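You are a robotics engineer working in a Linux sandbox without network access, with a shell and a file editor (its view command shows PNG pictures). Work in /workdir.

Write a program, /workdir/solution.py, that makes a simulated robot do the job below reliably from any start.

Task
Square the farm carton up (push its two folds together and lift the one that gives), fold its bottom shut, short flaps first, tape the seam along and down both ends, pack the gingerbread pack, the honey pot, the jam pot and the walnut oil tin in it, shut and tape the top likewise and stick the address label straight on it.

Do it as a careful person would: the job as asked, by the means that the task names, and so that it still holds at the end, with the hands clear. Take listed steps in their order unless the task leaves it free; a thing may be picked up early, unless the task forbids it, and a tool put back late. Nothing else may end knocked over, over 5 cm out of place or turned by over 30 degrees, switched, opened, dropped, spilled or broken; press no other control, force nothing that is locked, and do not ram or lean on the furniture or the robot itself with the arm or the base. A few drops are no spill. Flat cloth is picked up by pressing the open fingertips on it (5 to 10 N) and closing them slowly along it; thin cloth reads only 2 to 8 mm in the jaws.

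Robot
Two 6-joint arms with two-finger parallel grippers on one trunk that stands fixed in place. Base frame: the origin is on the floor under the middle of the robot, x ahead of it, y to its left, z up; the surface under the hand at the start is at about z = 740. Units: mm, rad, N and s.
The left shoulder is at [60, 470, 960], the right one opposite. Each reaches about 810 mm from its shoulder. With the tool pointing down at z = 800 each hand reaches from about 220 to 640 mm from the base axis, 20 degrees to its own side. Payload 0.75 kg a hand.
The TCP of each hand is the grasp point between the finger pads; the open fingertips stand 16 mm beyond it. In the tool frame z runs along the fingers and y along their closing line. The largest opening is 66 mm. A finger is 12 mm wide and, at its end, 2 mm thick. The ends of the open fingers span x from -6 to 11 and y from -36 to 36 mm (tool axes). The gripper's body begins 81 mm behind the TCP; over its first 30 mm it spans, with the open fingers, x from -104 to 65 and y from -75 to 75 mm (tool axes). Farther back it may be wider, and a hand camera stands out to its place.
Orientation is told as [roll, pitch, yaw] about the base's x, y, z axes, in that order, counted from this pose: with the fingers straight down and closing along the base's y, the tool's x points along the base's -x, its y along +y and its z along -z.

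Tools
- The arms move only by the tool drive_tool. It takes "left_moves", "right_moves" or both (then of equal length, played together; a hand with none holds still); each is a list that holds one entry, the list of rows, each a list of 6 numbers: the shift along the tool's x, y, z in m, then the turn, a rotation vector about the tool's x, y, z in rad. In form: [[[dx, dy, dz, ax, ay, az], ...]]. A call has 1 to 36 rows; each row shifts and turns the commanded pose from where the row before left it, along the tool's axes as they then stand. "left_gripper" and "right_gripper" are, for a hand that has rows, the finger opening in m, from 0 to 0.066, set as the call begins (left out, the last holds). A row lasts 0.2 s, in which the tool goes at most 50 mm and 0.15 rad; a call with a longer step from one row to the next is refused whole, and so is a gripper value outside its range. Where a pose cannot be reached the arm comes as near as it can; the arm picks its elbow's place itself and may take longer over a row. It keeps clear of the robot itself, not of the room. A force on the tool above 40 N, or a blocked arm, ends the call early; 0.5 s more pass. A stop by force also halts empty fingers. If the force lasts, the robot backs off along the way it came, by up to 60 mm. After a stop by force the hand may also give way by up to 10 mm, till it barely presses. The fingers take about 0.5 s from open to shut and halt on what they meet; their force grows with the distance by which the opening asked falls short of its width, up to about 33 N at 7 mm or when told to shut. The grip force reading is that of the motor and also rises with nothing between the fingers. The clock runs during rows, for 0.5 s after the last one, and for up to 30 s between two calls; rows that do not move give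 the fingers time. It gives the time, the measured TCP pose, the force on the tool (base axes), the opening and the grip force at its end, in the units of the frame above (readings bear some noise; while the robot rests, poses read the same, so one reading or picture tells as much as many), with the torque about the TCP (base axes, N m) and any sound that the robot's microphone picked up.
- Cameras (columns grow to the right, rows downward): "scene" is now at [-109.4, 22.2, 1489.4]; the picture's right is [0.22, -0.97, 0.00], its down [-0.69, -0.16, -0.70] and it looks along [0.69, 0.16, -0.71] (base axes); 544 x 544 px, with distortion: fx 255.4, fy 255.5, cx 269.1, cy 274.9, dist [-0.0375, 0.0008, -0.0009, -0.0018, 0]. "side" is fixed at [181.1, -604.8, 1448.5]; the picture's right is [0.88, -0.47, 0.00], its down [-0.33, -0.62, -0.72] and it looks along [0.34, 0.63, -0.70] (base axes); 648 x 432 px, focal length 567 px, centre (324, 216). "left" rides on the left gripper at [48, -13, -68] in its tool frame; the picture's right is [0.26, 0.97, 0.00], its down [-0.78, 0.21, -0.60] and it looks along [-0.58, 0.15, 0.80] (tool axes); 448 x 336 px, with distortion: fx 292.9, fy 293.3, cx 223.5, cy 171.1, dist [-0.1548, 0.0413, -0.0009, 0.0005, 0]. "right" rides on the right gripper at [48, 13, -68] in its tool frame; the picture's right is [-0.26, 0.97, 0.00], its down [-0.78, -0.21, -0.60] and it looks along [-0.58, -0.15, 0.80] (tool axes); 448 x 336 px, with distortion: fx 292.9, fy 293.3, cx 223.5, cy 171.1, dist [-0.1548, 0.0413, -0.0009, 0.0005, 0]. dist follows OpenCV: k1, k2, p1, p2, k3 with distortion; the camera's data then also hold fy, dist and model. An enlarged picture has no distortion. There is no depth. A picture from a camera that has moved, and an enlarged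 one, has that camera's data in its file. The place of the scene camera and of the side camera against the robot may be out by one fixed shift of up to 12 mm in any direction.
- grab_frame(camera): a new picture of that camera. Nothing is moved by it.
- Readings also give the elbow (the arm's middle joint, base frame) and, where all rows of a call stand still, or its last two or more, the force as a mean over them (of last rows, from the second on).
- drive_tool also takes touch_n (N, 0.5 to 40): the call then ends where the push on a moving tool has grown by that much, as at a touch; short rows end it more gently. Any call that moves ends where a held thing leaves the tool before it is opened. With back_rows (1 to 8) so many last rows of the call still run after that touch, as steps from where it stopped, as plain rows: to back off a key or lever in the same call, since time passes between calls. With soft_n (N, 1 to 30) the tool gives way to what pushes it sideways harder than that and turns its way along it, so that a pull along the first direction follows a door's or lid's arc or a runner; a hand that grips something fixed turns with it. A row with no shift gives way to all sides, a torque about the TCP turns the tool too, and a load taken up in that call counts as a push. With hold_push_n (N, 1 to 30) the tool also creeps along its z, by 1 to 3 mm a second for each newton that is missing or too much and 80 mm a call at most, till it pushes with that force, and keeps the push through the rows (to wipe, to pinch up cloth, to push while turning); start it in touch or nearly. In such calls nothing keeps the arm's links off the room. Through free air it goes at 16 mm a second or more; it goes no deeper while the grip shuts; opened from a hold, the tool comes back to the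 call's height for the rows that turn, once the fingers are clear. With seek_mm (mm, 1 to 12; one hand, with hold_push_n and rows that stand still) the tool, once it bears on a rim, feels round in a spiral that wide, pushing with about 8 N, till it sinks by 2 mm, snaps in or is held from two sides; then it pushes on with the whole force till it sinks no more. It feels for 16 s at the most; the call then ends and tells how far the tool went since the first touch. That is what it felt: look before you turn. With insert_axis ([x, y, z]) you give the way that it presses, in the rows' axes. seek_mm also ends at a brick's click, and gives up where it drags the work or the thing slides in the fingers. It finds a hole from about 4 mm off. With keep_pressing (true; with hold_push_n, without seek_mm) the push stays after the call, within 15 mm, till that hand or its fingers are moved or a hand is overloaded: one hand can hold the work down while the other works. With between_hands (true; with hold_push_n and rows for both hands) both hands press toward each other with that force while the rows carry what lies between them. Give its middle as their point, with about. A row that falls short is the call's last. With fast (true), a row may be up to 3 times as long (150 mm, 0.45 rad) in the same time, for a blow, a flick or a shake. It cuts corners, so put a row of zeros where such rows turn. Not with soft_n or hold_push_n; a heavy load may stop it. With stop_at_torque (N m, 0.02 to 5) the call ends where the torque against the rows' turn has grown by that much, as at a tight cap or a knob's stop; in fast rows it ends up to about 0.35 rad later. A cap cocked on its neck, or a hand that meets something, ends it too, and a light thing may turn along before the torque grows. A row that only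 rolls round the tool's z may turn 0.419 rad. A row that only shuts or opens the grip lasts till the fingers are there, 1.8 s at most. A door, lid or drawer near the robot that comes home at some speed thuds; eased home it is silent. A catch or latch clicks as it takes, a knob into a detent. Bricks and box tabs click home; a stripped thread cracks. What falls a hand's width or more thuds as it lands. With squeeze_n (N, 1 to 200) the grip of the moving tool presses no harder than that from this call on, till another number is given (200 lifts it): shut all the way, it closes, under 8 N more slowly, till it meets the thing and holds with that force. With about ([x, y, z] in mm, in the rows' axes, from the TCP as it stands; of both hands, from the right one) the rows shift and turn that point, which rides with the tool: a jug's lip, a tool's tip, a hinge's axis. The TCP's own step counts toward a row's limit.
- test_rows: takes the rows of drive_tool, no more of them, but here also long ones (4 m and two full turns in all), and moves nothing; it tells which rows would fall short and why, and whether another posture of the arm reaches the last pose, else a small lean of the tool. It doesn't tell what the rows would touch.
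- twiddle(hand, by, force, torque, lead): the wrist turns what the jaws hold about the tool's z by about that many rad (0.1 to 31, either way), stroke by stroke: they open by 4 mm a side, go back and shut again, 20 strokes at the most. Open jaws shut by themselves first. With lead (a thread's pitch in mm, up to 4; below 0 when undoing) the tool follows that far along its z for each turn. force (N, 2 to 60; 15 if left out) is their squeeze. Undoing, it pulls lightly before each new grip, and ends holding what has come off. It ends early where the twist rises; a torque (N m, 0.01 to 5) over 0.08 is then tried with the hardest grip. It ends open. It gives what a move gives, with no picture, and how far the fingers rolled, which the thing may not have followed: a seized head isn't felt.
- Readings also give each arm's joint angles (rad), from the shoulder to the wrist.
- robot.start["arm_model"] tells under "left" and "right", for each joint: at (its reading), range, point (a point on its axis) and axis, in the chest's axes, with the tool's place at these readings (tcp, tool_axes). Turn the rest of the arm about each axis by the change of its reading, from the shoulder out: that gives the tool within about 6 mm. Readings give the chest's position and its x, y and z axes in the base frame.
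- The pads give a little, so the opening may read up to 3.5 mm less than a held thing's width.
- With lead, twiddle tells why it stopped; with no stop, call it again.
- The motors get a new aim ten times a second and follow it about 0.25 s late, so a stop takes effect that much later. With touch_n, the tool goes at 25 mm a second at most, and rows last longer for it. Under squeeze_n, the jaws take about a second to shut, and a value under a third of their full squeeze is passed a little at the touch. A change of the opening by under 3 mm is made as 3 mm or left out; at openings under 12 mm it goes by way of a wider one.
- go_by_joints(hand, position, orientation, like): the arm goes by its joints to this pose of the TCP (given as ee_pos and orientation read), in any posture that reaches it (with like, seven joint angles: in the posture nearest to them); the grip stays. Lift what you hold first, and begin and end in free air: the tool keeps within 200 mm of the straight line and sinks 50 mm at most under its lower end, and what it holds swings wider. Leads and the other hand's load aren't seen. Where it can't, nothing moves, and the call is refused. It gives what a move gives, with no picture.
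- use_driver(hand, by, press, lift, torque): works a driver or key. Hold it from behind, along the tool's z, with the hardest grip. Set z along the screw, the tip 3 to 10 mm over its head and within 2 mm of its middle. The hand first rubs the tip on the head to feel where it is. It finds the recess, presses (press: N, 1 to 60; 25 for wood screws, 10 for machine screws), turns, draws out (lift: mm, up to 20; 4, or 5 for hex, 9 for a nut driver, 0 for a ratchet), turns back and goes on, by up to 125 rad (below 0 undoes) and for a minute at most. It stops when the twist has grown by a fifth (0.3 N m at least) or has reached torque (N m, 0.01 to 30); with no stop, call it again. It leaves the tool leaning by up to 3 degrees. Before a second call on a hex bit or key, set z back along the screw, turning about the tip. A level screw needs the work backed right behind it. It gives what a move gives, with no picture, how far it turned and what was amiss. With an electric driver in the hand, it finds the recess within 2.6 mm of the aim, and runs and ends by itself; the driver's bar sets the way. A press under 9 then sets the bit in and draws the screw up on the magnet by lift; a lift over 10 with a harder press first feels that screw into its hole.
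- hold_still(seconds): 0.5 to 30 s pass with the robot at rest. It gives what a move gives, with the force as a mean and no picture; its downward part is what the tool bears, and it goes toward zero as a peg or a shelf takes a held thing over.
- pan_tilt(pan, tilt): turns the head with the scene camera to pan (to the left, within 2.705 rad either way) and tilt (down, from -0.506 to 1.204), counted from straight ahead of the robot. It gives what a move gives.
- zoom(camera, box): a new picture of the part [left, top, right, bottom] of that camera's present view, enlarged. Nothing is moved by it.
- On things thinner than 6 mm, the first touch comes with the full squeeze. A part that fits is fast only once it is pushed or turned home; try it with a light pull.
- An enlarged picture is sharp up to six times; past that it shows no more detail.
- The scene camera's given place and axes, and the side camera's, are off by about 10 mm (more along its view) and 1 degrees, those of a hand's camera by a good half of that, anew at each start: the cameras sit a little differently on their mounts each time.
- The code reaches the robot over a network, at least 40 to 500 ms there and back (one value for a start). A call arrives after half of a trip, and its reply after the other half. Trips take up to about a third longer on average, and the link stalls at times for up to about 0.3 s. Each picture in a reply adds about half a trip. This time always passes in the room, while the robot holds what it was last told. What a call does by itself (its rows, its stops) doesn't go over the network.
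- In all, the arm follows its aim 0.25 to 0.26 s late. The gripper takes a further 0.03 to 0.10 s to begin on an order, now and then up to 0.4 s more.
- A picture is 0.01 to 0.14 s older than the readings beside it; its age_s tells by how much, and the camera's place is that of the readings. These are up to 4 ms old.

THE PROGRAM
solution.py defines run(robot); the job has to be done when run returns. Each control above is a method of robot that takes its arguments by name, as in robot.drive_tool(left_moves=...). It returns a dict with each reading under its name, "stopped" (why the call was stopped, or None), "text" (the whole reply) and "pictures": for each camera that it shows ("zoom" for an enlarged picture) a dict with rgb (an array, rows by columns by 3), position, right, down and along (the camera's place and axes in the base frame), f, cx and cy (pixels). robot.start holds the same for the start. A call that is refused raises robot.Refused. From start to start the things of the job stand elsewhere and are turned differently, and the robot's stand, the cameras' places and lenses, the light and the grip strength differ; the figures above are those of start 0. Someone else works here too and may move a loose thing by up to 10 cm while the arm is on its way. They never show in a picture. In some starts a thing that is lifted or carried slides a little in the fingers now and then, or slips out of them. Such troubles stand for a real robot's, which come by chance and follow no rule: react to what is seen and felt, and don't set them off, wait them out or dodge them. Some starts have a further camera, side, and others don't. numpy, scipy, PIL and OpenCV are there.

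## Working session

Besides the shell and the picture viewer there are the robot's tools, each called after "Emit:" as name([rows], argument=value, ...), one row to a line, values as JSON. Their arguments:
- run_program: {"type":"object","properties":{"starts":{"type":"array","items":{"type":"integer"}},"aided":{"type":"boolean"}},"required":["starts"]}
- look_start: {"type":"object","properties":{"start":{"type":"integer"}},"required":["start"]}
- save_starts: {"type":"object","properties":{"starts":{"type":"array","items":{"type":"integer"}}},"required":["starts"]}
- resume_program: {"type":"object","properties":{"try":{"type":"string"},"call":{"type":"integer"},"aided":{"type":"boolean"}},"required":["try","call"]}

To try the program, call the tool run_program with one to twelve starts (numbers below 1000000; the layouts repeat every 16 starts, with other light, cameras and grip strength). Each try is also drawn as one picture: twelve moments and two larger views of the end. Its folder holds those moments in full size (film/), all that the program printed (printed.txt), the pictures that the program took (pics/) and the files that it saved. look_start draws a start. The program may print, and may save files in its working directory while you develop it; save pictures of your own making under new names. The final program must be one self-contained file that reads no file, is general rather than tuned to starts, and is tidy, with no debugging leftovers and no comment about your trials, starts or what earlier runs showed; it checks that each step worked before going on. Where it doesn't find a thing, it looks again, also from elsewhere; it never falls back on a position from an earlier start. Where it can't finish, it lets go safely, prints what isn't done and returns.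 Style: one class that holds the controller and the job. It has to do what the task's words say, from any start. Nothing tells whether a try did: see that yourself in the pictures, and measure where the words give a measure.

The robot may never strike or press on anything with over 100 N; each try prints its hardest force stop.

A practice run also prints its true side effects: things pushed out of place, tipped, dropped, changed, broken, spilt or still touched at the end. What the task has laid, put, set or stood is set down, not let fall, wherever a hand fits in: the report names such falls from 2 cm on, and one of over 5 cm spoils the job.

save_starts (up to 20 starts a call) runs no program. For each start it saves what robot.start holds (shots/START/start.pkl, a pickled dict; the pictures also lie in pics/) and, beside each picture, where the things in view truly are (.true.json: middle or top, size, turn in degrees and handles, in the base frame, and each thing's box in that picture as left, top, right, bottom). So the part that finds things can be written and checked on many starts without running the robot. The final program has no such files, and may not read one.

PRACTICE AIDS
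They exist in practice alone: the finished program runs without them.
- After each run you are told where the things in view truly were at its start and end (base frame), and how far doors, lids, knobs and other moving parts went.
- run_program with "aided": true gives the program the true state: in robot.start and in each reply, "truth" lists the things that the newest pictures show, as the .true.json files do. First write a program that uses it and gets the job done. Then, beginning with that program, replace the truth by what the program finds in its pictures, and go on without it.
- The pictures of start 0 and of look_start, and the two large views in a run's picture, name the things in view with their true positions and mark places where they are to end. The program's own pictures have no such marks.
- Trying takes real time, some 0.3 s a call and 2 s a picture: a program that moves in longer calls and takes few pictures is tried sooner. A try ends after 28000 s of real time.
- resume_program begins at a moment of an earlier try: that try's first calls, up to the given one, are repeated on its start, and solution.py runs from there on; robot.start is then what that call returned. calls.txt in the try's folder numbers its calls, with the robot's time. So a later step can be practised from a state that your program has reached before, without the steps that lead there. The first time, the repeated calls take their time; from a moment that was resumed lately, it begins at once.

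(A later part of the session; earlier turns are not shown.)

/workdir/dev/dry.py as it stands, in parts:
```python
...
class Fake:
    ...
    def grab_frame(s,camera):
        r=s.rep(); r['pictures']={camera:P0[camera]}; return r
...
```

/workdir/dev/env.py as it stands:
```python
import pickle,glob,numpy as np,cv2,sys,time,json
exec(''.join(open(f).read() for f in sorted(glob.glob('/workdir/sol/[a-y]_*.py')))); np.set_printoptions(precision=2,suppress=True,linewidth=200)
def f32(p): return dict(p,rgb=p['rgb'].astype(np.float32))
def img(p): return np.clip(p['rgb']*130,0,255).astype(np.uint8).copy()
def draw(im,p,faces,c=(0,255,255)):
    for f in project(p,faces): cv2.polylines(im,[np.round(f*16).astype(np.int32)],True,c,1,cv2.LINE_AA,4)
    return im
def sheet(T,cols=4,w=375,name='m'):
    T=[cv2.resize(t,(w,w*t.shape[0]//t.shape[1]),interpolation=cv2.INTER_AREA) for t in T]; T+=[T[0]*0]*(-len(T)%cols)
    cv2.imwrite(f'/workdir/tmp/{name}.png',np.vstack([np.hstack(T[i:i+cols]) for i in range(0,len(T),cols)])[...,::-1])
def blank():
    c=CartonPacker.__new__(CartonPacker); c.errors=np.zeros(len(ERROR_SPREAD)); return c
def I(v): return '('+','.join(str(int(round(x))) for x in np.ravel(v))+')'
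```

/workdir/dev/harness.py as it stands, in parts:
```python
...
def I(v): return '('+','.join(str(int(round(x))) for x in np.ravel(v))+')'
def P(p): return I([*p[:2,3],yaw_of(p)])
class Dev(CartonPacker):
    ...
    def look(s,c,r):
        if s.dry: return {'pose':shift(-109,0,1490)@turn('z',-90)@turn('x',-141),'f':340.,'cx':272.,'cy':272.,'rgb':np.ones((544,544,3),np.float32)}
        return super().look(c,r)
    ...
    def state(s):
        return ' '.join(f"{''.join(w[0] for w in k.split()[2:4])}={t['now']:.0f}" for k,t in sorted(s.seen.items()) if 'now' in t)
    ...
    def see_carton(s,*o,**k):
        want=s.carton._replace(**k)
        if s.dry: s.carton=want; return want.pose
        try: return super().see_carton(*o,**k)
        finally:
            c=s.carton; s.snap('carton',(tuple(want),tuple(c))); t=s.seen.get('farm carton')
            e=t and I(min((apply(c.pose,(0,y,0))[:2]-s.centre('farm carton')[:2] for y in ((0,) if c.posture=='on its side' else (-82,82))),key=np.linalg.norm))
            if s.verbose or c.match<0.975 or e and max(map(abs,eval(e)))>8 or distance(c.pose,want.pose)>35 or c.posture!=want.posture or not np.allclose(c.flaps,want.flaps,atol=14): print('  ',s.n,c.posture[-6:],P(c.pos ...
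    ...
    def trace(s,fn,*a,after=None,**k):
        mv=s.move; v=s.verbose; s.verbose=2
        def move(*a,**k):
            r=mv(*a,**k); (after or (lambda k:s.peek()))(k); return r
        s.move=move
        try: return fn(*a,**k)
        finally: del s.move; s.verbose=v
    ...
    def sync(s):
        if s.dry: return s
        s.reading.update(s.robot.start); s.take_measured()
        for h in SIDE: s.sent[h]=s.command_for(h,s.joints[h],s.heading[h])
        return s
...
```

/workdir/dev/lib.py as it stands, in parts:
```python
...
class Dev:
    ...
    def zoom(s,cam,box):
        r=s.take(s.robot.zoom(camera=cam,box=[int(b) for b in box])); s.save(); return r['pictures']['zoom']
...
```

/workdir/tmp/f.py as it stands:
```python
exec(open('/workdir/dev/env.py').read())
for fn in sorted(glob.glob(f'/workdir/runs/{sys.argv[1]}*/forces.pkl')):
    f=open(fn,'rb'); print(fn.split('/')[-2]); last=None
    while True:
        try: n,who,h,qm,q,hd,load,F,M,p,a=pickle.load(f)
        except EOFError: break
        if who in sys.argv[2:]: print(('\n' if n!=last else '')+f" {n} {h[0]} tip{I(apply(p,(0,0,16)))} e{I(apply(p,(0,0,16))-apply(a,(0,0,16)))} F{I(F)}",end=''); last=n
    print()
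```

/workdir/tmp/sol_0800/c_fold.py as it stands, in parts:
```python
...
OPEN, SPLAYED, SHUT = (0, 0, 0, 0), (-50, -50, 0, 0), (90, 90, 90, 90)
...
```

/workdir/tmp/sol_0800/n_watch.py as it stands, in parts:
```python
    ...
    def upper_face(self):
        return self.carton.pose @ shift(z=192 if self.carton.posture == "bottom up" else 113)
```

```bash
cd /workdir; python3 tmp/f.py 148_start92 take_label | cut -c1-200; python3 tmp/f.py 146 take_label | awk 'NR%9==3||NR%9==4||NR%9==5' | paste - - - | cut -c1-220 | head -12; dev/b 2 <<'E'
@safely
def run(robot):
    d=Dev(robot,'148_start82','packed').sync(); d.verbose=0
    d.see_carton(flaps=SPLAYED); print(P(d.carton.pose),d.carton.flaps)
    def after(k):
        if d.dry: return
        d.look((350,0,860),200); t=d.seen.get('farm carton'); print('     ',d.state(),t and (I(t['centre']),t['yaw']))
    d.trace(d.shut_top,d.upper_face(),after=after)
E
```

```text
148_start92

 514 l tip(439,209,816) e(0,1,1) F(-4,4,5)
 515 l tip(461,202,814) e(1,0,-1) F(-6,5,4)
 516 l tip(464,200,821) e(3,-2,6) F(-16,10,16)
 517 l tip(441,207,844) e(-2,0,-3) F(6,-6,-7)
 518 l tip(416,214,898) e(-2,0,-2) F(5,-5,-6)
 519 l tip(340,31,958) e(-2,0,-1) F(-2,10,0)
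 523 l tip(488,292,818) e(1,-1,3) F(-5,2,5)	 524 l tip(508,281,813) e(0,-1,-2) F(-7,4,4)	 525 l tip(510,280,817) e(3,-1,2) F(-14,6,11)
 479 l tip(508,149,813) e(1,1,-2) F(-5,5,3)	 480 l tip(509,148,815) e(2,1,0) F(-10,6,8)	 481 l tip(489,151,846) e(-1,-1,-1) F(5,-5,-7)
 538 l tip(446,194,814) e(2,0,-1) F(-9,7,9)	 539 l tip(427,194,846) e(0,0,-1) F(6,-7,-6)	 540 l tip(399,191,899) e(-1,-1,-1) F(5,-7,-5)
 487 l tip(414,255,844) e(-2,0,-3) F(6,-6,-8)	 488 l tip(388,257,899) e(-1,-1,-1) F(6,-7,-6)	 489 l tip(341,35,957) e(-1,3,-3) F(-2,10,0)
 476 l tip(386,201,900) e(-1,0,0) F(4,-6,-5)	 477 l tip(341,34,959) e(-1,0,-1) F(-2,9,1)	146_start72
 499 l tip(334,34,959) e(-1,0,-1) F(-1,9,0)	146_start74	
146_start78		 500 l tip(582,98,820) e(2,0,5) F(-5,4,4)
dry ok
resume 148_start82 439
```

Emit:
resume_program(try="147_start82", call=417, aided=true)

```text
start 82: the program ran to its end; ended at 776 s after 42 calls; force stops 0; side effects: fp carton back top is still touched; fp carton front top is still touched; picture: runs/149_start82/film.png
truly, at the start (base frame, mm): farm carton middle [449.0, 17.0, 742.0], turned -93.0 degrees; gingerbread pack middle [274.0, 56.0, 761.0], turned 98.0 degrees; farm carton inside top [400.0, 20.0, 823.0], turned -93.0 degrees; honey pot middle [323.0, -289.0, 769.0], turned -107.0 degrees; jam pot middle [443.0, -315.0, 769.0], turned -101.0 degrees; walnut oil tin middle [444.0, 340.0, 774.0], turned 4.0 degrees; address label middle [554.0, 194.0, 815.0], turned -92.0 degrees; farm carton back bottom flap middle [345.0, -137.0, 751.0], turned to 0.0 degrees (shut 90.0, open 0.0); farm carton back wall middle [441.0, -142.0, 751.0], turned to 178.0 degrees (shut 90.0, open 0.0); farm carton front bottom flap middle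 [353.0, 22.0, 742.0], turned to 0.0 degrees (shut 90.0, open 0.0); farm carton left bottom flap middle [358.0, 52.0, 748.0], turned to 0.0 degrees (shut 90.0, open 0.0); farm carton left wall middle [451.0, 48.0, 748.0], turned to 2.0 degrees (shut 90.0, open 0.0); farm carton back top flap middle [537.0, -147.0, 751.0], turned to 0.0 degrees (shut 90.0, open 0.0); farm carton front top flap middle [545.0, 13.0, 742.0], turned to 0.0 degrees (shut 90.0, open 0.0); farm carton left top flap middle [543.0, 43.0, 748.0], turned to 0.0 degrees (shut 90.0, open 0.0); label feeder middle [587.0, 193.0, 777.0], turned -92.0 degrees
truly, at the end (base frame, mm): farm carton middle [349.0, -81.0, 797.0], turned 172.0 degrees; gingerbread pack middle [422.0, -6.0, 768.0], turned 82.0 degrees; farm carton inside top [361.0, 0.0, 748.0], turned 172.0 degrees; honey pot middle [362.0, 32.0, 772.0], turned -100.0 degrees; jam pot middle [356.0, -30.0, 772.0], turned -94.0 degrees; walnut oil tin middle [298.0, 10.0, 782.0], turned -7.0 degrees; address label middle [554.0, 194.0, 815.0], turned -92.0 degrees; farm carton right top flap middle [288.0, 12.0, 849.0], turned to 90.0 degrees (shut 90.0, open 0.0); farm carton right wall middle [248.0, 17.0, 797.0], turned to 88.4 degrees (shut 90.0, open 0.0); farm carton back top flap middle [363.0, 42.0, 853.0], turned to 90.3 degrees (shut 90.0, open 0.0); farm carton front top flap middle [355.0, -40.0, 853.0], turned to 89.7 degrees (shut 90.0, open 0.0); farm carton back wall middle [369.0, 82.0, 797.0], turned to 91.6 degrees (shut 90.0, open 0.0); farm carton back bottom flap middle [363.0, 42.0, 742.0], turned to 90.0 degrees (shut 90.0, open 0.0); farm carton left top flap middle [429.0, -11.0, 849.0], turned to 90.0 degrees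 (shut 90.0, open 0.0); farm carton front bottom flap middle [355.0, -40.0, 742.0], turned to 90.0 degrees (shut 90.0, open 0.0); farm carton left bottom flap middle [429.0, -11.0, 745.0], turned to 89.7 degrees (shut 90.0, open 0.0)
truly, parts that move: farm carton back bottom flap turns from 90 (shut) to 0 (open) degrees: 0 at the start, -11.3 to 90.3 on the way, 90 at the end; farm carton back wall turns from 90 (shut) to 0 (open) degrees: 178 at the start, 46.9 to 178 on the way, 91.6 at the end; farm carton front bottom flap turns from 90 (shut) to 0 (open) degrees: 0 at the start, -9.1 to 90.3 on the way, 90 at the end; farm carton left bottom flap turns from 90 (shut) to 0 (open) degrees: 0 at the start, 0 to 115.5 on the way, 89.7 at the end; farm carton left wall turns from 90 (shut) to 0 (open) degrees: 2 at the start, 2 to 133.1 on the way, 88.4 at the end; farm carton back top flap turns from 90 (shut) to 0 (open) degrees: 0 at the start, -99.4 to 90.3 on the way, 90.3 at the end; farm carton front top flap turns from 90 (shut) to 0 (open) degrees: 0 at the start, -99 to 90.3 on the way, 89.7 at the end; farm carton left top flap turns from 90 (shut) to 0 (open) degrees: 0 at the start, 0 to 113 on the way, 90 at the end
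lt=113 lw=88 rt=108 rw=88 ('(340,-76,797)', 169.0)
#447 r p(352,-35,839) e(0,2,3) r(0,0,1) F(8,11,-1) w43.9
      bt=-50 bw=92 fb=90 ft=-50 lb=90 lt=104 lw=88 rt=108 rw=88 ('(340,-76,797)', 169.0)
#449 r p(346,-32,839) e(0,3,3) r(0,0,0) F(7,13,0) w65.8
      bb=90 bt=-50 bw=92 fb=90 ft=-50 lb=90 lt=103 rt=113 rw=88 ('(347,-77,797)', 170.0)
#451 l p(208,54,971) e(-2,-1,0) r(0,0,0) F(1,0,-5) w0.0
      bb=90 bw=92 fb=90 ft=-50 lb=90 lt=102 lw=88 rt=112 rw=88 ('(347,-77,797)', 170.0)
#453 l p(316,219,962) e(-1,2,-2) r(0,0,0) F(0,-1,2) w0.0
      bb=90 bw=92 fb=90 ft=-50 lb=90 lt=101 lw=88 rt=111 rw=88 ('(347,-77,797)', 170.0)
#455 l p(308,161,886) e(1,-3,1) r(0,0,0) F(-1,3,4) w0.0
      bb=90 bt=-50 bw=92 fb=90 ft=-50 lb=90 lt=101 rt=111 rw=88 ('(347,-77,797)', 170.0)
#457 l p(291,69,910) e(1,1,0) r(0,0,0) F(-3,11,2) w0.0
      bb=90 bt=42 bw=92 fb=90 ft=-50 lb=90 lt=100 rt=111 rw=88 ('(347,-77,797)', 170.0)
#459 r p(345,-35,842) e(-1,0,1) r(0,0,0) F(2,4,-4) w0.0
      bb=90 bt=41 bw=92 fb=90 ft=-50 lb=90 lt=85 rt=88 rw=88 ('(348,-78,797)', 171.0)
#461 r p(350,-53,971) e(3,-3,0) r(0,0,0) F(2,2,-4) w0.0
      bb=90 bt=41 bw=92 fb=90 ft=-50 lt=84 lw=88 rt=88 rw=88 ('(348,-80,797)', 171.0)
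#463 l p(286,49,868) e(-1,-6,16) r(-2,-1,0) F(-1,7,21) w0.0
      bb=90 bt=90 bw=92 fb=90 ft=-50 lb=90 lt=90 rt=90 rw=88 ('(348,-80,797)', 171.0)
#466 r p(297,-137,884) e(0,0,0) r(0,0,0) F(-5,-6,2) w0.0
      bb=90 bt=90 bw=92 fb=90 ft=-45 lb=90 lt=90 rt=90 rw=88 ('(348,-80,797)', 171.0)
#468 r p(316,-30,867) e(1,5,10) r(1,-1,0) F(2,2,10) w0.0
      bb=90 bt=90 bw=92 fb=90 ft=90 lb=90 lt=90 rt=90 rw=88 ('(348,-80,797)', 171.0)
#470 l p(278,49,872) e(2,-3,9) r(-1,0,0) F(6,-7,0) w0.0
      bb=90 bt=90 bw=92 fb=90 ft=90 lb=90 lt=90 rt=90 rw=88 ('(348,-80,797)', 171.0)
#472 l p(276,43,876) e(3,-1,9) r(-1,-1,0) F(-4,14,12) w19.5
      bb=90 bt=90 bw=92 fb=90 ft=90 lb=90 lt=90 rt=90 rw=88 ('(348,-80,797)', 171.0)
#474 l p(273,34,879) e(3,-2,10) r(-1,-1,0) F(-5,15,13) w38.7
      bb=90 bt=90 bw=92 fb=90 ft=90 lb=90 lt=90 rt=90 rw=88 ('(348,-80,797)', 171.0)
#476 l p(271,26,883) e(3,-2,10) r(0,-1,0) F(-4,13,12) w56.4
      bb=90 bt=90 bw=92 fb=90 ft=90 lb=90 lt=90 rt=90 rw=88 ('(348,-80,797)', 171.0)
#478 l p(270,17,873) e(2,-3,14) r(-1,-1,-1) F(-5,15,17) w57.2
      bb=90 bt=90 bw=92 fb=90 ft=90 lb=90 lt=90 rt=90 rw=88 ('(348,-80,797)', 171.0)
#480 r p(316,-136,955) e(0,0,-2) r(0,0,0) F(7,6,-2) w0.0
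      bb=90 bt=90 bw=92 fb=90 ft=90 lb=90 lt=90 rt=90 rw=88 ('(349,-81,797)', 172.0)
```

```bash
cd /workdir; cat > solution.py <<'E'
def run(robot):
    r=robot.start
    for h in('left','right'): print(h,r[h+'_ee_pos'],r[h+'_wrist_force'],r[h+'_width'])
    robot.zoom(camera='scene',box=[190,160,330,300])
    if 'side' in robot.start.get('pictures',{}) or 1:
        try: robot.grab_frame(camera='side')
        except Exception: pass
    robot.grab_frame(camera='right'); robot.grab_frame(camera='left')
E
```

```text
(no output)
```

Emit:
resume_program(try="147_start82", call=429)

```text
start 82: the program ran to its end; ended at 751 s after 4 calls; force stops 0; side effects: none; picture: runs/150_start82/film.png
truly, at the start (base frame, mm): farm carton middle [449.0, 17.0, 742.0], turned -93.0 degrees; gingerbread pack middle [274.0, 56.0, 761.0], turned 98.0 degrees; farm carton inside top [400.0, 20.0, 823.0], turned -93.0 degrees; honey pot middle [323.0, -289.0, 769.0], turned -107.0 degrees; jam pot middle [443.0, -315.0, 769.0], turned -101.0 degrees; walnut oil tin middle [444.0, 340.0, 774.0], turned 4.0 degrees; address label middle [554.0, 194.0, 815.0], turned -92.0 degrees; farm carton back bottom flap middle [345.0, -137.0, 751.0], turned to 0.0 degrees (shut 90.0, open 0.0); farm carton back wall middle [441.0, -142.0, 751.0], turned to 178.0 degrees (shut 90.0, open 0.0); farm carton front bottom flap middle [353.0, 22.0, 742.0], turned to 0.0 degrees (shut 90.0, open 0.0); farm carton left bottom flap middle [358.0, 52.0, 748.0], turned to 0.0 degrees (shut 90.0, open 0.0); farm carton left wall middle [451.0, 48.0, 748.0], turned to 2.0 degrees (shut 90.0, open 0.0); farm carton back top flap middle [537.0, -147.0, 751.0], turned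 to 0.0 degrees (shut 90.0, open 0.0); farm carton front top flap middle [545.0, 13.0, 742.0], turned to 0.0 degrees (shut 90.0, open 0.0); farm carton left top flap middle [543.0, 43.0, 748.0], turned to 0.0 degrees (shut 90.0, open 0.0); label feeder middle [587.0, 193.0, 777.0], turned -92.0 degrees
truly, at the end (base frame, mm): farm carton middle [393.0, -90.0, 797.0], turned -168.0 degrees; gingerbread pack middle [435.0, 5.0, 768.0], turned 103.0 degrees; honey pot middle [367.0, 20.0, 772.0], turned -80.0 degrees; jam pot middle [383.0, -41.0, 772.0], turned -72.0 degrees; walnut oil tin middle [314.0, -23.0, 782.0], turned 14.0 degrees; address label middle [554.0, 194.0, 815.0], turned -92.0 degrees; farm carton back top flap middle [355.0, 67.0, 894.0], turned to 3.2 degrees (shut 90.0, open 0.0); farm carton right top flap middle [302.0, -25.0, 861.0], turned to 73.6 degrees (shut 90.0, open 0.0); farm carton front top flap middle [399.0, -121.0, 880.0], turned to -48.8 degrees (shut 90.0, open 0.0); farm carton back wall middle [355.0, 69.0, 797.0], turned to 91.7 degrees (shut 90.0, open 0.0); farm carton left top flap middle [449.0, 4.0, 869.0], turned to 60.5 degrees (shut 90.0, open 0.0); farm carton right wall middle [264.0, -34.0, 797.0], turned to 88.3 degrees (shut 90.0, open 0.0); farm carton back bottom flap middle [363.0, 29.0, 742.0], turned to 90.0 degrees (shut 90.0, open 0.0); farm carton right bottom flap middle [304.0, -24.0, 745.0], turned to 89.7 degrees (shut 90.0, open 0.0); farm carton front bottom flap middle [384.0, -51.0, 742.0], turned to 90.0 degrees (shut 90.0, open 0.0); farm carton left wall middle [483.0, 12.0, 797.0], turned to 88.3 degrees (shut 90.0, open 0.0)
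truly, parts that move: farm carton back bottom flap turns from 90 (shut) to 0 (open) degrees: 0 at the start, 0 to 90 on the way, 90 at the end; farm carton back wall turns from 90 (shut) to 0 (open) degrees: 178 at the start, 91.6 to 178 on the way, 91.7 at the end; farm carton front bottom flap turns from 90 (shut) to 0 (open) degrees: 0 at the start, 0 to 90 on the way, 90 at the end; farm carton left bottom flap turns from 90 (shut) to 0 (open) degrees: 0 at the start, 0 to 89.7 on the way, 89.7 at the end; farm carton left wall turns from 90 (shut) to 0 (open) degrees: 2 at the start, 2 to 88.4 on the way, 88.3 at the end; farm carton back top flap turns from 90 (shut) to 0 (open) degrees: 0 at the start, -50 to 41.4 on the way, 3.2 at the end; farm carton front top flap turns from 90 (shut) to 0 (open) degrees: 0 at the start, -49.6 to 0 on the way, -48.8 at the end; farm carton left top flap turns from 90 (shut) to 0 (open) degrees: 0 at the start, 0 to 112.9 on the way, 60.5 at the end
left [292.1, 68.3, 909.6] [-2.4, 2.5, 1.8] 0.0
right [347.1, -50.3, 972.5] [0.1, 0.9, -5.2] 0.0
```

```bash
cd /workdir && dev/final && wc -l solution.py sol/*.py && cat sol/s_pack.py
```

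```text
1960 solution.py
  1960 solution.py
   201 sol/a_head.py
   118 sol/b_see.py
   121 sol/c_find.py
    74 sol/c_fold.py
    54 sol/d_room.py
   202 sol/m_control.py
    86 sol/n_calibrate.py
    88 sol/n_watch.py
   250 sol/o_clear.py
   283 sol/p_square.py
   211 sol/r_tape.py
   126 sol/s_pack.py
    94 sol/t_label.py
    48 sol/y_job.py
     4 sol/z_run.py
  3920 total

    # ---------------------------------------------------------------- turning over and packing

    def tip_over(self):
        """Takes the carton between the fingertips of both hands and lays it on its far end.

        It hangs a little short of the quarter turn, so that the flaps land first and it is laid down over them.
        """
        def tips(middle, side, roll, gap=0.0):
            return middle @ turn("y", roll - 20) @ shift(y=side * (WIDE + 4 + gap)) @ turn("x", -side * 52) @ TIP

        first, last = self.carton.pose @ shift(-28, 0, 135), TURN_SPOT @ shift(0, 0, 144)
        for hand, side in SIDE.items():
            self.swing(hand, shift(z=130) @ tips(first, side, 15, 70), (0.7, 0.3, 2.1, 1.45, 0.6, -0.5))
        self.both(lambda s: tips(first, s, 0, 25), grip={"left": 0, "right": 0}, step=22)
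        self.both(lambda s: tips(first, s, 0), step=6)
        way = [(shift(-back, 0, lift) @ blend(first, last, min(1, roll / 60)), roll) for back, lift, roll in
               ((0, 0, 0), (0, 0, 0), (0, 30, 3), (10, 65, 20), (25, 78, 40), (45, 75, 60), (55, 55, 75),
                (45, 32, 75), (22, 17, 75), (0, 0, 75))]
        self.both(lambda s: [tips(middle, s, roll) for middle, roll in way], step=14, wait=1,
                  between_hands=True, hold_push_n=10)
        self.both(lambda s: tips(last, s, 75, 35), step=8)
        self.both(lambda s: shift(z=110) @ tips(last, s, 30, 80))

    def turn_upright(self):
        """Takes the carton, lying on its end, by the long top flaps and stands it on its taped bottom."""
        middle = self.carton.pose @ shift(-113, 0, 114)
        self.stand_up(middle, middle, WIDE + 2, (169, 116), BOX_SPOT, WALL + FLAP)

    def splay_long_flaps(self):
        """Bends both long flaps outward till they lie level. They spring back half way and leave room for a hand."""
        def inner_tip(side, angle, radius, gap=0.0):
            y, z = WIDE + radius * sin(angle) - gap * cos(angle), WALL + 3 + radius * cos(angle) + gap * sin(angle)
            return self.carton.pose @ shift(0, side * (y + 34), z) @ TIP

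        for hand, side in SIDE.items():
            self.swing(hand, inner_tip(side, 0, 125, 14), USUAL_POSTURE)
        self.both(lambda s: inner_tip(s, 0, 58, 14), grip={"left": 66, "right": 66}, step=18)
        self.both(lambda s: [inner_tip(s, angle, 58) for angle in range(0, 101, 10)], step=9, wait=1)
        self.both(lambda s: [inner_tip(s, *at) for at in ((70, 60), (45, 62, 8), (20, 130))], step=16)

    def way_in(self, name, box):
        """The hand's poses beside the carton, over it, and where it sets the thing down inside."""
        hand, _, _, pitch, spot = GOODS[name]
        grasp = box @ shift(z=FLOOR) @ spot @ self.holds(name, [pitch])[0]
        side, (x, y, z) = SIDE[hand], grasp[:3, 3]
        return [shift(x, y + side * out, CARRY) @ turn("x", -side * 14) @ shift(-x, -y, -z) @ grasp
                for out in (230, 15)] + [grasp]

    def packing_holds(self, name, pose, box, room=5):
        """The holds by which a thing can be brought from `pose` into the carton, the best first."""
        way = self.way_in(name, box)
        holds = [(self.grasp_room(name, pose @ hold, box), hold) for hold in self.holds(name, [GOODS[name][3]])]
        holds.sort(key=lambda pair: 10 * np.linalg.norm(rotation_vector(inv(pose @ pair[1]) @ way[0]))
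                   - min(20, pair[0]))
        return [hold for free, hold in holds
                if free > room and self.can_follow(GOODS[name][0], [pose @ hold, at_height(pose @ hold, CARRY)] + way)]

    def pack(self, name):
        """Brings a thing in over the long flap on its side, sets it down and leaves the same way."""
        def choose(pose):
            holds = self.packing_holds(name, pose, box) or self.packing_holds(name, pose, box, -5)
            if not holds:
                raise Stopped(f"the {name} is awkward to reach")
            return holds[0]

        hand = GOODS[name][0]
        for _ in range(4):
            box = self.things["open carton"] = self.carton.pose
            beside, above, grasp = self.way_in(name, box)
            try:
                self.pick(name, choose)
                self.move(**{hand: [at_height(self.aim[hand], CARRY), beside, above]})
                self.move(**{hand: shift(z=105) @ grasp}, step=16)
                self.set_down(hand, grasp)
                del self.things[name]
                clear = grasp @ shift(z=-26)
                self.move(**{hand: [clear, shift(z=70) @ clear, above, beside]}, step=20)
            except Stopped:
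                if gap(at_height(self.pose(hand), TABLE)[:3, 3], {"carton": box}) < 0 and self.has_lost(hand):
                    self.mishaps.append(f"the {name} slipped from the fingers into the carton")
                    del self.things[name]
                self.back_off()
            self.park(*SIDE)
            self.see_carton(flaps=SPLAYED)
            if name not in self.things:
                return
            if not self.packing_holds(name, self.find(name), box):
                self.move_aside(name, apply(box, lattice(-130, 130, -160, 160, 30, 30)))
        raise Failed(f"the {name} can't be packed")

    # ---------------------------------------------------------------- the top

    def shut_top(self, top):
        """Folds the short flaps in, traps both with the right hand's open fingers, and shuts the long ones."""
        rim = top @ turn("z", 90) @ shift(z=-4)

        def left(y, z):
            return self.short_flap_tip(rim, 1, 25, 0, y, z, 40) @ turn("z", 180)

        def right(y, z, opening=44):
            """The far fingertip is at (y, z)."""
            return rim @ shift(-40, opening / 2 + 2 - y, z) @ turn("y", -max(0, z) / 6) @ turn("z", 180) @ TIP

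        def long_flap(side, *path):
            return [self.flap_pose(top, side, -55 - 20 * side, *at, pitch=12 - 8 * side) for at in path]

        self.swing("left", left(150, 125))
        self.swing("right", right(134, 125))
        self.move(left(140, 68), right(134, 68), grip={"left": 0, "right": 44}, step=12)
        self.move([left(*at) for at in ((114, 68), (90, 66), (70, 52), (62, 30), (62, 2), (66, -15))],
                  [right(*at) for at in ((114, 68), (90, 64), (70, 52), (58, 30), (54, 0), (50, -27))], step=9)
        self.move(right=right(30, -29), step=8)
        self.move(right=right(35, -29, 66), grip={"right": 66}, wait=2)
        self.move(left=[left(75, 10), left(140, 110)], step=15)
        self.move(left=long_flap(1, (-45, 150, 10)))
        self.move(left=long_flap(1, (-70, 90, 0), (-72, 62, 0)), step=14)
        self.move(left=long_flap(1, *((angle, 58, 4) for angle in (-50, -30, -10, 10, 30, 45))), step=9)
        self.move(right=right(2, -24, 0), grip={"right": 0}, wait=1)
        self.move(right=shift(y=-15, z=130) @ self.aim["right"], step=16)
        self.move(left=long_flap(1, (55, 56, 4), (70, 54, 2), (90, 52, 0), (90, 52, -14)), step=9)
        self.swing("right", long_flap(-1, (-45, 150, 10))[0])
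        self.move(right=long_flap(-1, (-70, 90, 0), (-72, 62, 0)), step=14)
        self.move(right=long_flap(-1, *((angle, 58, 6) for angle in (-50, -30, -10, 10, 30)),
                                  (55, 55, 4), (70, 50, 2), (90, 44, -7)), step=9)
        self.hold_seam(top)
```

```bash
cd /workdir && cat sol/r_tape.py sol/n_watch.py
```

```text
    # ---------------------------------------------------------------- the tape gun

    def gun_handle(self, lay, raised=0.0, grasp=GUN_GRASP):
        """The hand on the handle of the gun, which is raised from its `lay` by this angle about its nose."""
        nose = lay @ GUN_ROLLER @ shift(*GUN_NOSE) @ turn("y", raised)
        return place(*apply(nose, np.subtract(grasp, GUN_NOSE)), yaw_of(lay)) @ turn("y", -GUN_TILT) @ DOWN

    def gun_pivot(self):
        """How far the gun is from having tipped against the hand."""
        return np.degrees(rotation_vector(self.gun_grip @ inv(GUN_GRIP)))[1]

    def lift_gun(self, lay, squeeze):
        """Held not too firmly, the gun tips in the fingers as it rises, till its handle rests against the hand."""
        self.move(right=self.gun_handle(lay), step=12)
        self.grip(right=0, wait=6, squeeze_n=squeeze)
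        del self.things["tape gun"]
        self.load["right"], self.gun_grip, self.put_back["right"] = GUN_LOAD, GUN_GRIP, self.lay_gun_down
        self.move(right=[self.gun_handle(lay, raised) for raised in range(0, 29, 4)], step=14, wait=2)
        self.grip(right=0, squeeze_n=200)
        self.move(right=shift(z=90) @ self.aim["right"], step=20)
        self.gun_grip = self.see_gun()

    def locate_gun(self):
        """Where the gun lies. If someone else has moved it, that is its place from now on."""
        last_seen = self.things["tape gun"]
        lay = self.find("tape gun")
        if distance(lay, last_seen) > 20:
            self.gun_home = lay
        return lay

    def take_gun(self):
        """Takes the gun; again if it has been moved, has slid in the fingers or hasn't tipped all the way."""
        squeeze = 24
        for _ in range(6):
            lay = self.locate_gun()
            self.swing("right", shift(z=HOVER) @ self.gun_handle(lay), USUAL_POSTURE)
            self.move(right=shift(z=60) @ self.gun_handle(lay), grip={"right": 50})
            if not self.lies_still("tape gun"):
                self.rise("right", TABLE + 200)
                self.park("right")
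                continue
            with suppress(Stopped):
                self.lift_gun(lay, squeeze)
                if self.gun_pivot() > 10:
                    squeeze -= 4
                elif distance(self.gun_grip, GUN_GRIP) < 23:
                    self.put_back["right"] = self.put_gun_back
                    return
            self.lay_gun_down()
        raise Failed("the tape gun can't be picked up")

    def gun_pose(self, top, x, z, steep, twist=0.0, y=0.0):
        """The tool pose with the roller at (x, z) over the seam and the gun raised by `steep`.

        The gun gives by turning about the fingers, so it is pressed on a wall by a twist of the hand about them.
        """
        return top @ shift(x, y, z) @ turn("y", steep) @ turn("x", 90) @ self.gun_grip @ turn("z", twist)

    def roll(self, top, *path, **options):
        return self.move(right=[self.gun_pose(top, *at) for at in path], **options)

    def press_on_wall(self, top, at, twists):
        """Presses the roller on a wall, harder till the tape is heard to take. Gives that twist, or None."""
        before = len(self.heard)
        for twist in twists:
            self.roll(top, (*at, twist, 2), step=6, wait=1)
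            if self.has_heard("rip", before):
                return twist
        return None

    def start_tape(self, top):
        """Sticks the tape's end on the far wall and rolls up it and over half the seam. The aim lies in the carton."""
        for _ in range(4):
            self.roll(top, (135, 30, 80, 0, -70), step=20, wait=1)
            self.gun_grip = self.see_gun()
            self.roll(top, (137, 20, 80), (137, -37, 88), step=14)
            twist = self.press_on_wall(top, (120, -37, 90), range(8, 24, 3))
            self.heard.clear()
            for harder in (4, 8):
                if twist and not self.has_heard("rip"):
                    self.roll(top, *[(120, z, 90, twist + harder, 2) for z in (-37, -13)], step=5, wait=2)
            self.roll(top, (128, -13, 88), (128, 26, 84), (96, 30, 84), step=10, wait=1)
            if twist:
                self.gun_grip = self.see_gun(1)
                self.roll(top, (92, 22, 84), (92, 1, 84), step=6, wait=1)
                self.roll(top, (-15, 1, 84, 0, 4), step=8)
                if not self.has_heard("snap"):
                    return
                self.roll(top, (-10, 40, 84), step=12)
        raise Stopped("the tape doesn't take at the far end")

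    def roll_over_edge(self, top):
        """Rolls on along the seam, the roller trailing the hand, till the gun sinks over the near edge."""
        self.roll(top, (-100, 1, 84, 0, 4), step=8, wait=1)
        level = self.pose("right")[2, 3]
        for x in range(-110, -141, -5):
            self.roll(top, (x, 1, 84, 0, 4), step=5, wait=1)
            if self.pose("right")[2, 3] < level - 2:
                break
        self.roll(top, (x, 22, 84), (-102, 40, 84), step=10)

    def roll_down_wall(self, top):
        """Presses the tape on the near wall and rolls down till it is seen low enough. True if it took, unbroken."""
        self.roll(top, (-138, 22, 28), step=10, wait=1)
        self.gun_grip = self.see_gun(2)
        self.roll(top, (-140, 10, 26), (-140, -24, 26), step=9)
        twist = self.press_on_wall(top, (-119, -24, 26), range(-2, -18, -3))
        whole = twist is not None and not self.has_heard("snap")
        if whole:
            self.roll(top, (-117, -46, 31, twist - 2, 4), step=5, wait=1)
            roller = inv(top) @ self.pose("right") @ inv(self.see_gun(2))
            self.move(right=shift(z=-np.clip(roller[2, 3] + 47, 0, 14)) @ self.aim["right"], step=4, wait=1)
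        self.roll(top, (-136, -28, 32), step=8)
        return whole

    def end_tape(self, top):
        """Tapes the near half of the seam and the near wall, and tears the tape off. True if it is in one piece."""
        self.move(left=self.seam_pose(top, 30), step=12)
        self.move(left=[self.flap_pose(top, 1, -75, 90, 20, 35), self.flap_pose(top, 1, -40, 90, 28, 25),
                        self.flap_pose(top, 1, -40, 90, 28, -12)], grip={"left": 0}, step=14)
        self.roll_over_edge(top)
        self.flip_wrist("right", inv(self.gun_grip)[:3, 3], self.gun_pose(top, -102, 42, 38),
                        (1.7, 0, 2, 1.8, -0.8, 0.7))
        whole = any(not self.has_heard("snap") and self.roll_down_wall(top) for _ in range(3))
        self.roll(top, (-146, 0, 38), (-160, 60, 38), (-100, 110, 45), step=14)
        return whole

    def lower_gun(self):
        """Sets the gun's nose down, however it hangs in the fingers, and lowers its handle."""
        self.move(right=shift(z=110) @ self.gun_handle(self.gun_home, 31))
        with suppress(Stopped):
            self.gun_grip = self.see_gun(tipped=(0, 25, 50))
        hanging = 31 - min(3, self.gun_pivot())
        grasp = np.clip(self.gun_grip[:3, 3], (-220, 33, -8), (-170, 33, 6))
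        arc = [self.gun_handle(self.gun_home, raised, grasp) for raised in np.linspace(hanging, 0, int(hanging / 4))]
        self.move(right=shift(z=22) @ arc[0], step=18)
        self.move(right=arc, step=9, wait=1)

    def lay_gun_down(self):
        """Lays the gun in its place, unless it has already left the fingers, and looks where it lies."""
        for _ in range(3):
            with suppress(Stopped):
                if "tape gun" not in self.things and self.holds_something("right"):
                    self.lower_gun()
                break
        self.load["right"], self.things["tape gun"] = NO_LOAD, self.gun_home
        self.put_back.pop("right", None)
        self.grip(right=50, squeeze_n=200)
        self.rise("right", max(self.aim["right"][2, 3] + 30, TABLE + 200))
        self.park("right")
        with suppress(Failed):
            self.find("tape gun")

    def put_gun_back(self):
        self.rise("right", self.aim["right"][2, 3] + self.upper_face()[2, 3] + 70
                  - (self.aim["right"] @ inv(self.gun_grip))[2, 3])
        self.flip_wrist("right", (0, 0, 0), place(330, -330, 1120, 45) @ turn("y", -10) @ DOWN, (0.5, -0.5, 2, 0, 1, 0))
        self.lay_gun_down()

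    def tidy_gun(self):
        """Brings the gun back to its place if it has slipped from the fingers and lies elsewhere."""
        for _ in range(3):
            lay = self.locate_gun()
            if distance(lay, self.gun_home) < 35 and abs(wrap(yaw_of(lay) - yaw_of(self.gun_home))) < 20:
                return
            self.take_gun()
            self.lay_gun_down()
        raise Failed("the tape gun doesn't come to lie in its place")

    def tape_lies(self):
        """Whether tape is seen all along the seam and down the near wall; it is more strongly coloured than card."""
        top = self.upper_face()
        picture = self.look(top[:3, 3], 170)

        def strength(x0, x1, z0, z1, y):
            points = apply(top, lattice(x0, x1, y - 12, y + 12, z0, z1, 4))
            return np.median(sample(tint(picture)[..., 1], project(picture, points)))

        stretches = [(x, x + 32, 0, 0) for x in range(-96, 96, 32)] + [(-LONG - 2, -LONG - 2, -30, -12)]
        return all(strength(*stretch, 0) > 0.12 + min(strength(*stretch, y) for y in (-52, 52))
                   for stretch in stretches)

    def tape(self, top):
        """Tapes the upper face, which the left hand keeps shut. Tells whether the tape was laid in one piece."""
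        self.take_gun()
        rise = 932 - top[2, 3]
        self.roll(top, (160, 40 + 0.6 * rise, 45, 0, -260), (150, 25 + 0.3 * rise, 70, 0, -140), step=25)
        self.start_tape(top)
        return self.end_tape(top)

    def seal(self, shut):
        """Shuts the upper face by `shut` and tapes it; again, if the tape isn't all there or doesn't hold."""
        spot = TAPE_SPOT if self.carton.posture == "bottom up" else BOX_SPOT
        for _ in range(4):
            whole = False
            try:
                shut(self.upper_face())
                self.see_carton(flaps=SHUT)
                whole = self.tape(self.upper_face())
                self.put_gun_back()
                self.move(left=[shift(z=40) @ self.aim["left"], shift(y=200, z=100) @ self.aim["left"]])
                self.park("left")
            except Stopped:
                self.back_off()
            self.see_carton(*(self.carton._replace(flaps=flaps) for flaps in SPRUNG), flaps=SHUT)
            if whole and self.carton.flaps == SHUT and self.tape_lies():
                return
            self.slide_carton(spot)
            shut = self.shut_long_flaps_again
        raise Failed("the tape doesn't hold")

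    def evidence(self, picture, *colours):
        """Evidence for these colours; none from the arms, the things on the table or the backdrop."""
        rows, columns = np.indices(picture["rgb"].shape[:2])
        pixels = project(self.backdrop, on_level(picture, np.dstack([columns, rows]), TABLE))
        hidden = sample(self.backdrop["alike"], pixels) > 0
        for hand in SIDE:
            offsets, foot = arm_errors(self.errors, hand)
            frames, tool = arm_frames(hand, self.measured_joints(hand) + offsets)
            arm = np.concatenate([apply(foot @ tool, HAND_COVER), apply(foot @ frames[3], FOREARM_COVER)])
            hidden |= (paint(picture, arm) > 0) & coloured(picture, "grey")
        for name, pose in self.obstacles("poster", "platform", "label", "open carton").items():
            thing = paint(picture, apply(pose, shape(*(block(*part) for part in BULK[name]))))
            hidden |= (cv2.dilate(thing, np.ones((7, 7))) > 0) & coloured(picture, *colours)
        own = cv2.medianBlur(np.uint8(coloured(picture, *colours)), 3) > 0
        return evidence_for(picture, own) * ~hidden

    def see_carton(self, *others, **changes):
        """The carton's place, fitted from how it was and the changes that are expected.

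        One of the other guesses is taken only if it fits clearly better.
        """
        expected = self.carton._replace(**changes)
        for radius, reach in ((250, 0), (400, 80)):
            picture = self.look(carton_parts(expected).mean((0, 1)), radius)
            evidence = self.evidence(picture, "card", "shaded card", "tape")
            fits = [(fit_carton(picture, evidence, guess._replace(pose=shift(x, y) @ guess.pose)), guess is expected)
                    for guess in (expected, *others) for x in {-reach, 0, reach} for y in {-reach, 0, reach}]
            best = max(fits, key=lambda fit: fit[0].match + 0.008 * fit[1])[0]
            if best.match > 0.96:
                self.carton = best
                return best.pose
        raise Failed(f"the carton isn't seen {expected.posture}")

    def change_carton(self, action, **outcome):
        """Does something to the carton, and again as long as it is seen unchanged."""
        for _ in range(3):
            wanted = self.carton._replace(**outcome)
            try:
                action()
            except Stopped:
                self.back_off()
                self.see_carton(wanted)
            else:
                self.park(*SIDE)
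                self.see_carton(self.carton, **outcome)
            if self.carton.posture == wanted.posture and np.allclose(self.carton.flaps, wanted.flaps, atol=17):
                return
        raise Failed("the carton stays as it was")

    def slide_carton(self, spot):
        """Unless the carton is at `spot`, takes it between the fingertips of both hands and slides it there."""
        def tips(pose, side, gap=0.0):
            return pose @ shift(0, side * (WIDE + 4 + gap), height) @ turn("x", -side * 42) @ TIP

        height = self.upper_face()[2, 3] - TABLE - 30
        for _ in range(2):
            box = self.carton.pose
            if distance(box, spot) < 25 and abs(wrap(yaw_of(box) - yaw_of(spot))) < 8:
                return
            way = [box, box] + [blend(box, spot, share / 4) for share in range(5)]
            try:
                for hand, side in SIDE.items():
                    self.swing(hand, shift(z=130) @ tips(box, side, 50), USUAL_POSTURE)
                self.both(lambda s: tips(box, s, 25), grip={"left": 0, "right": 0}, step=22)
                self.both(lambda s: tips(box, s), step=6)
                self.both(lambda s: [tips(pose, s) for pose in way], step=9, wait=1, between_hands=True, hold_push_n=8)
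                self.both(lambda s: tips(spot, s, 30), step=8)
                self.both(lambda s: shift(z=110) @ tips(spot, s, 50))
                self.park(*SIDE)
            except Stopped:
                self.back_off()
            self.see_carton(self.carton, pose=spot)

    def see_gun(self, count=4, tipped=(0,)):
        """How the gun lies in the hand, by `count` of: its pivot between the pads, its twist, how far it has slid."""
        tool = self.pose("right")
        picture = self.look(apply(tool @ inv(self.gun_grip), (-140, 20, 0)), 200 + max(tipped))
        seam = paint(picture, apply(self.upper_face(), [block(-LONG, LONG, -28, 28, 0, 0)]))
        evidence = self.evidence(picture, "red", "tape") * (seam == 0)
        fits = [fit_gun(picture, evidence, tool, self.gun_grip @ turn("y", -angle), count) for angle in tipped]
        grip, match = max(fits, key=lambda fit: fit[1])
        if match < 0.15:
            raise Stopped("the tape gun isn't seen in the hand")
        return grip

    def upper_face(self):
        return self.carton.pose @ shift(z=192 if self.carton.posture == "bottom up" else 113)
```

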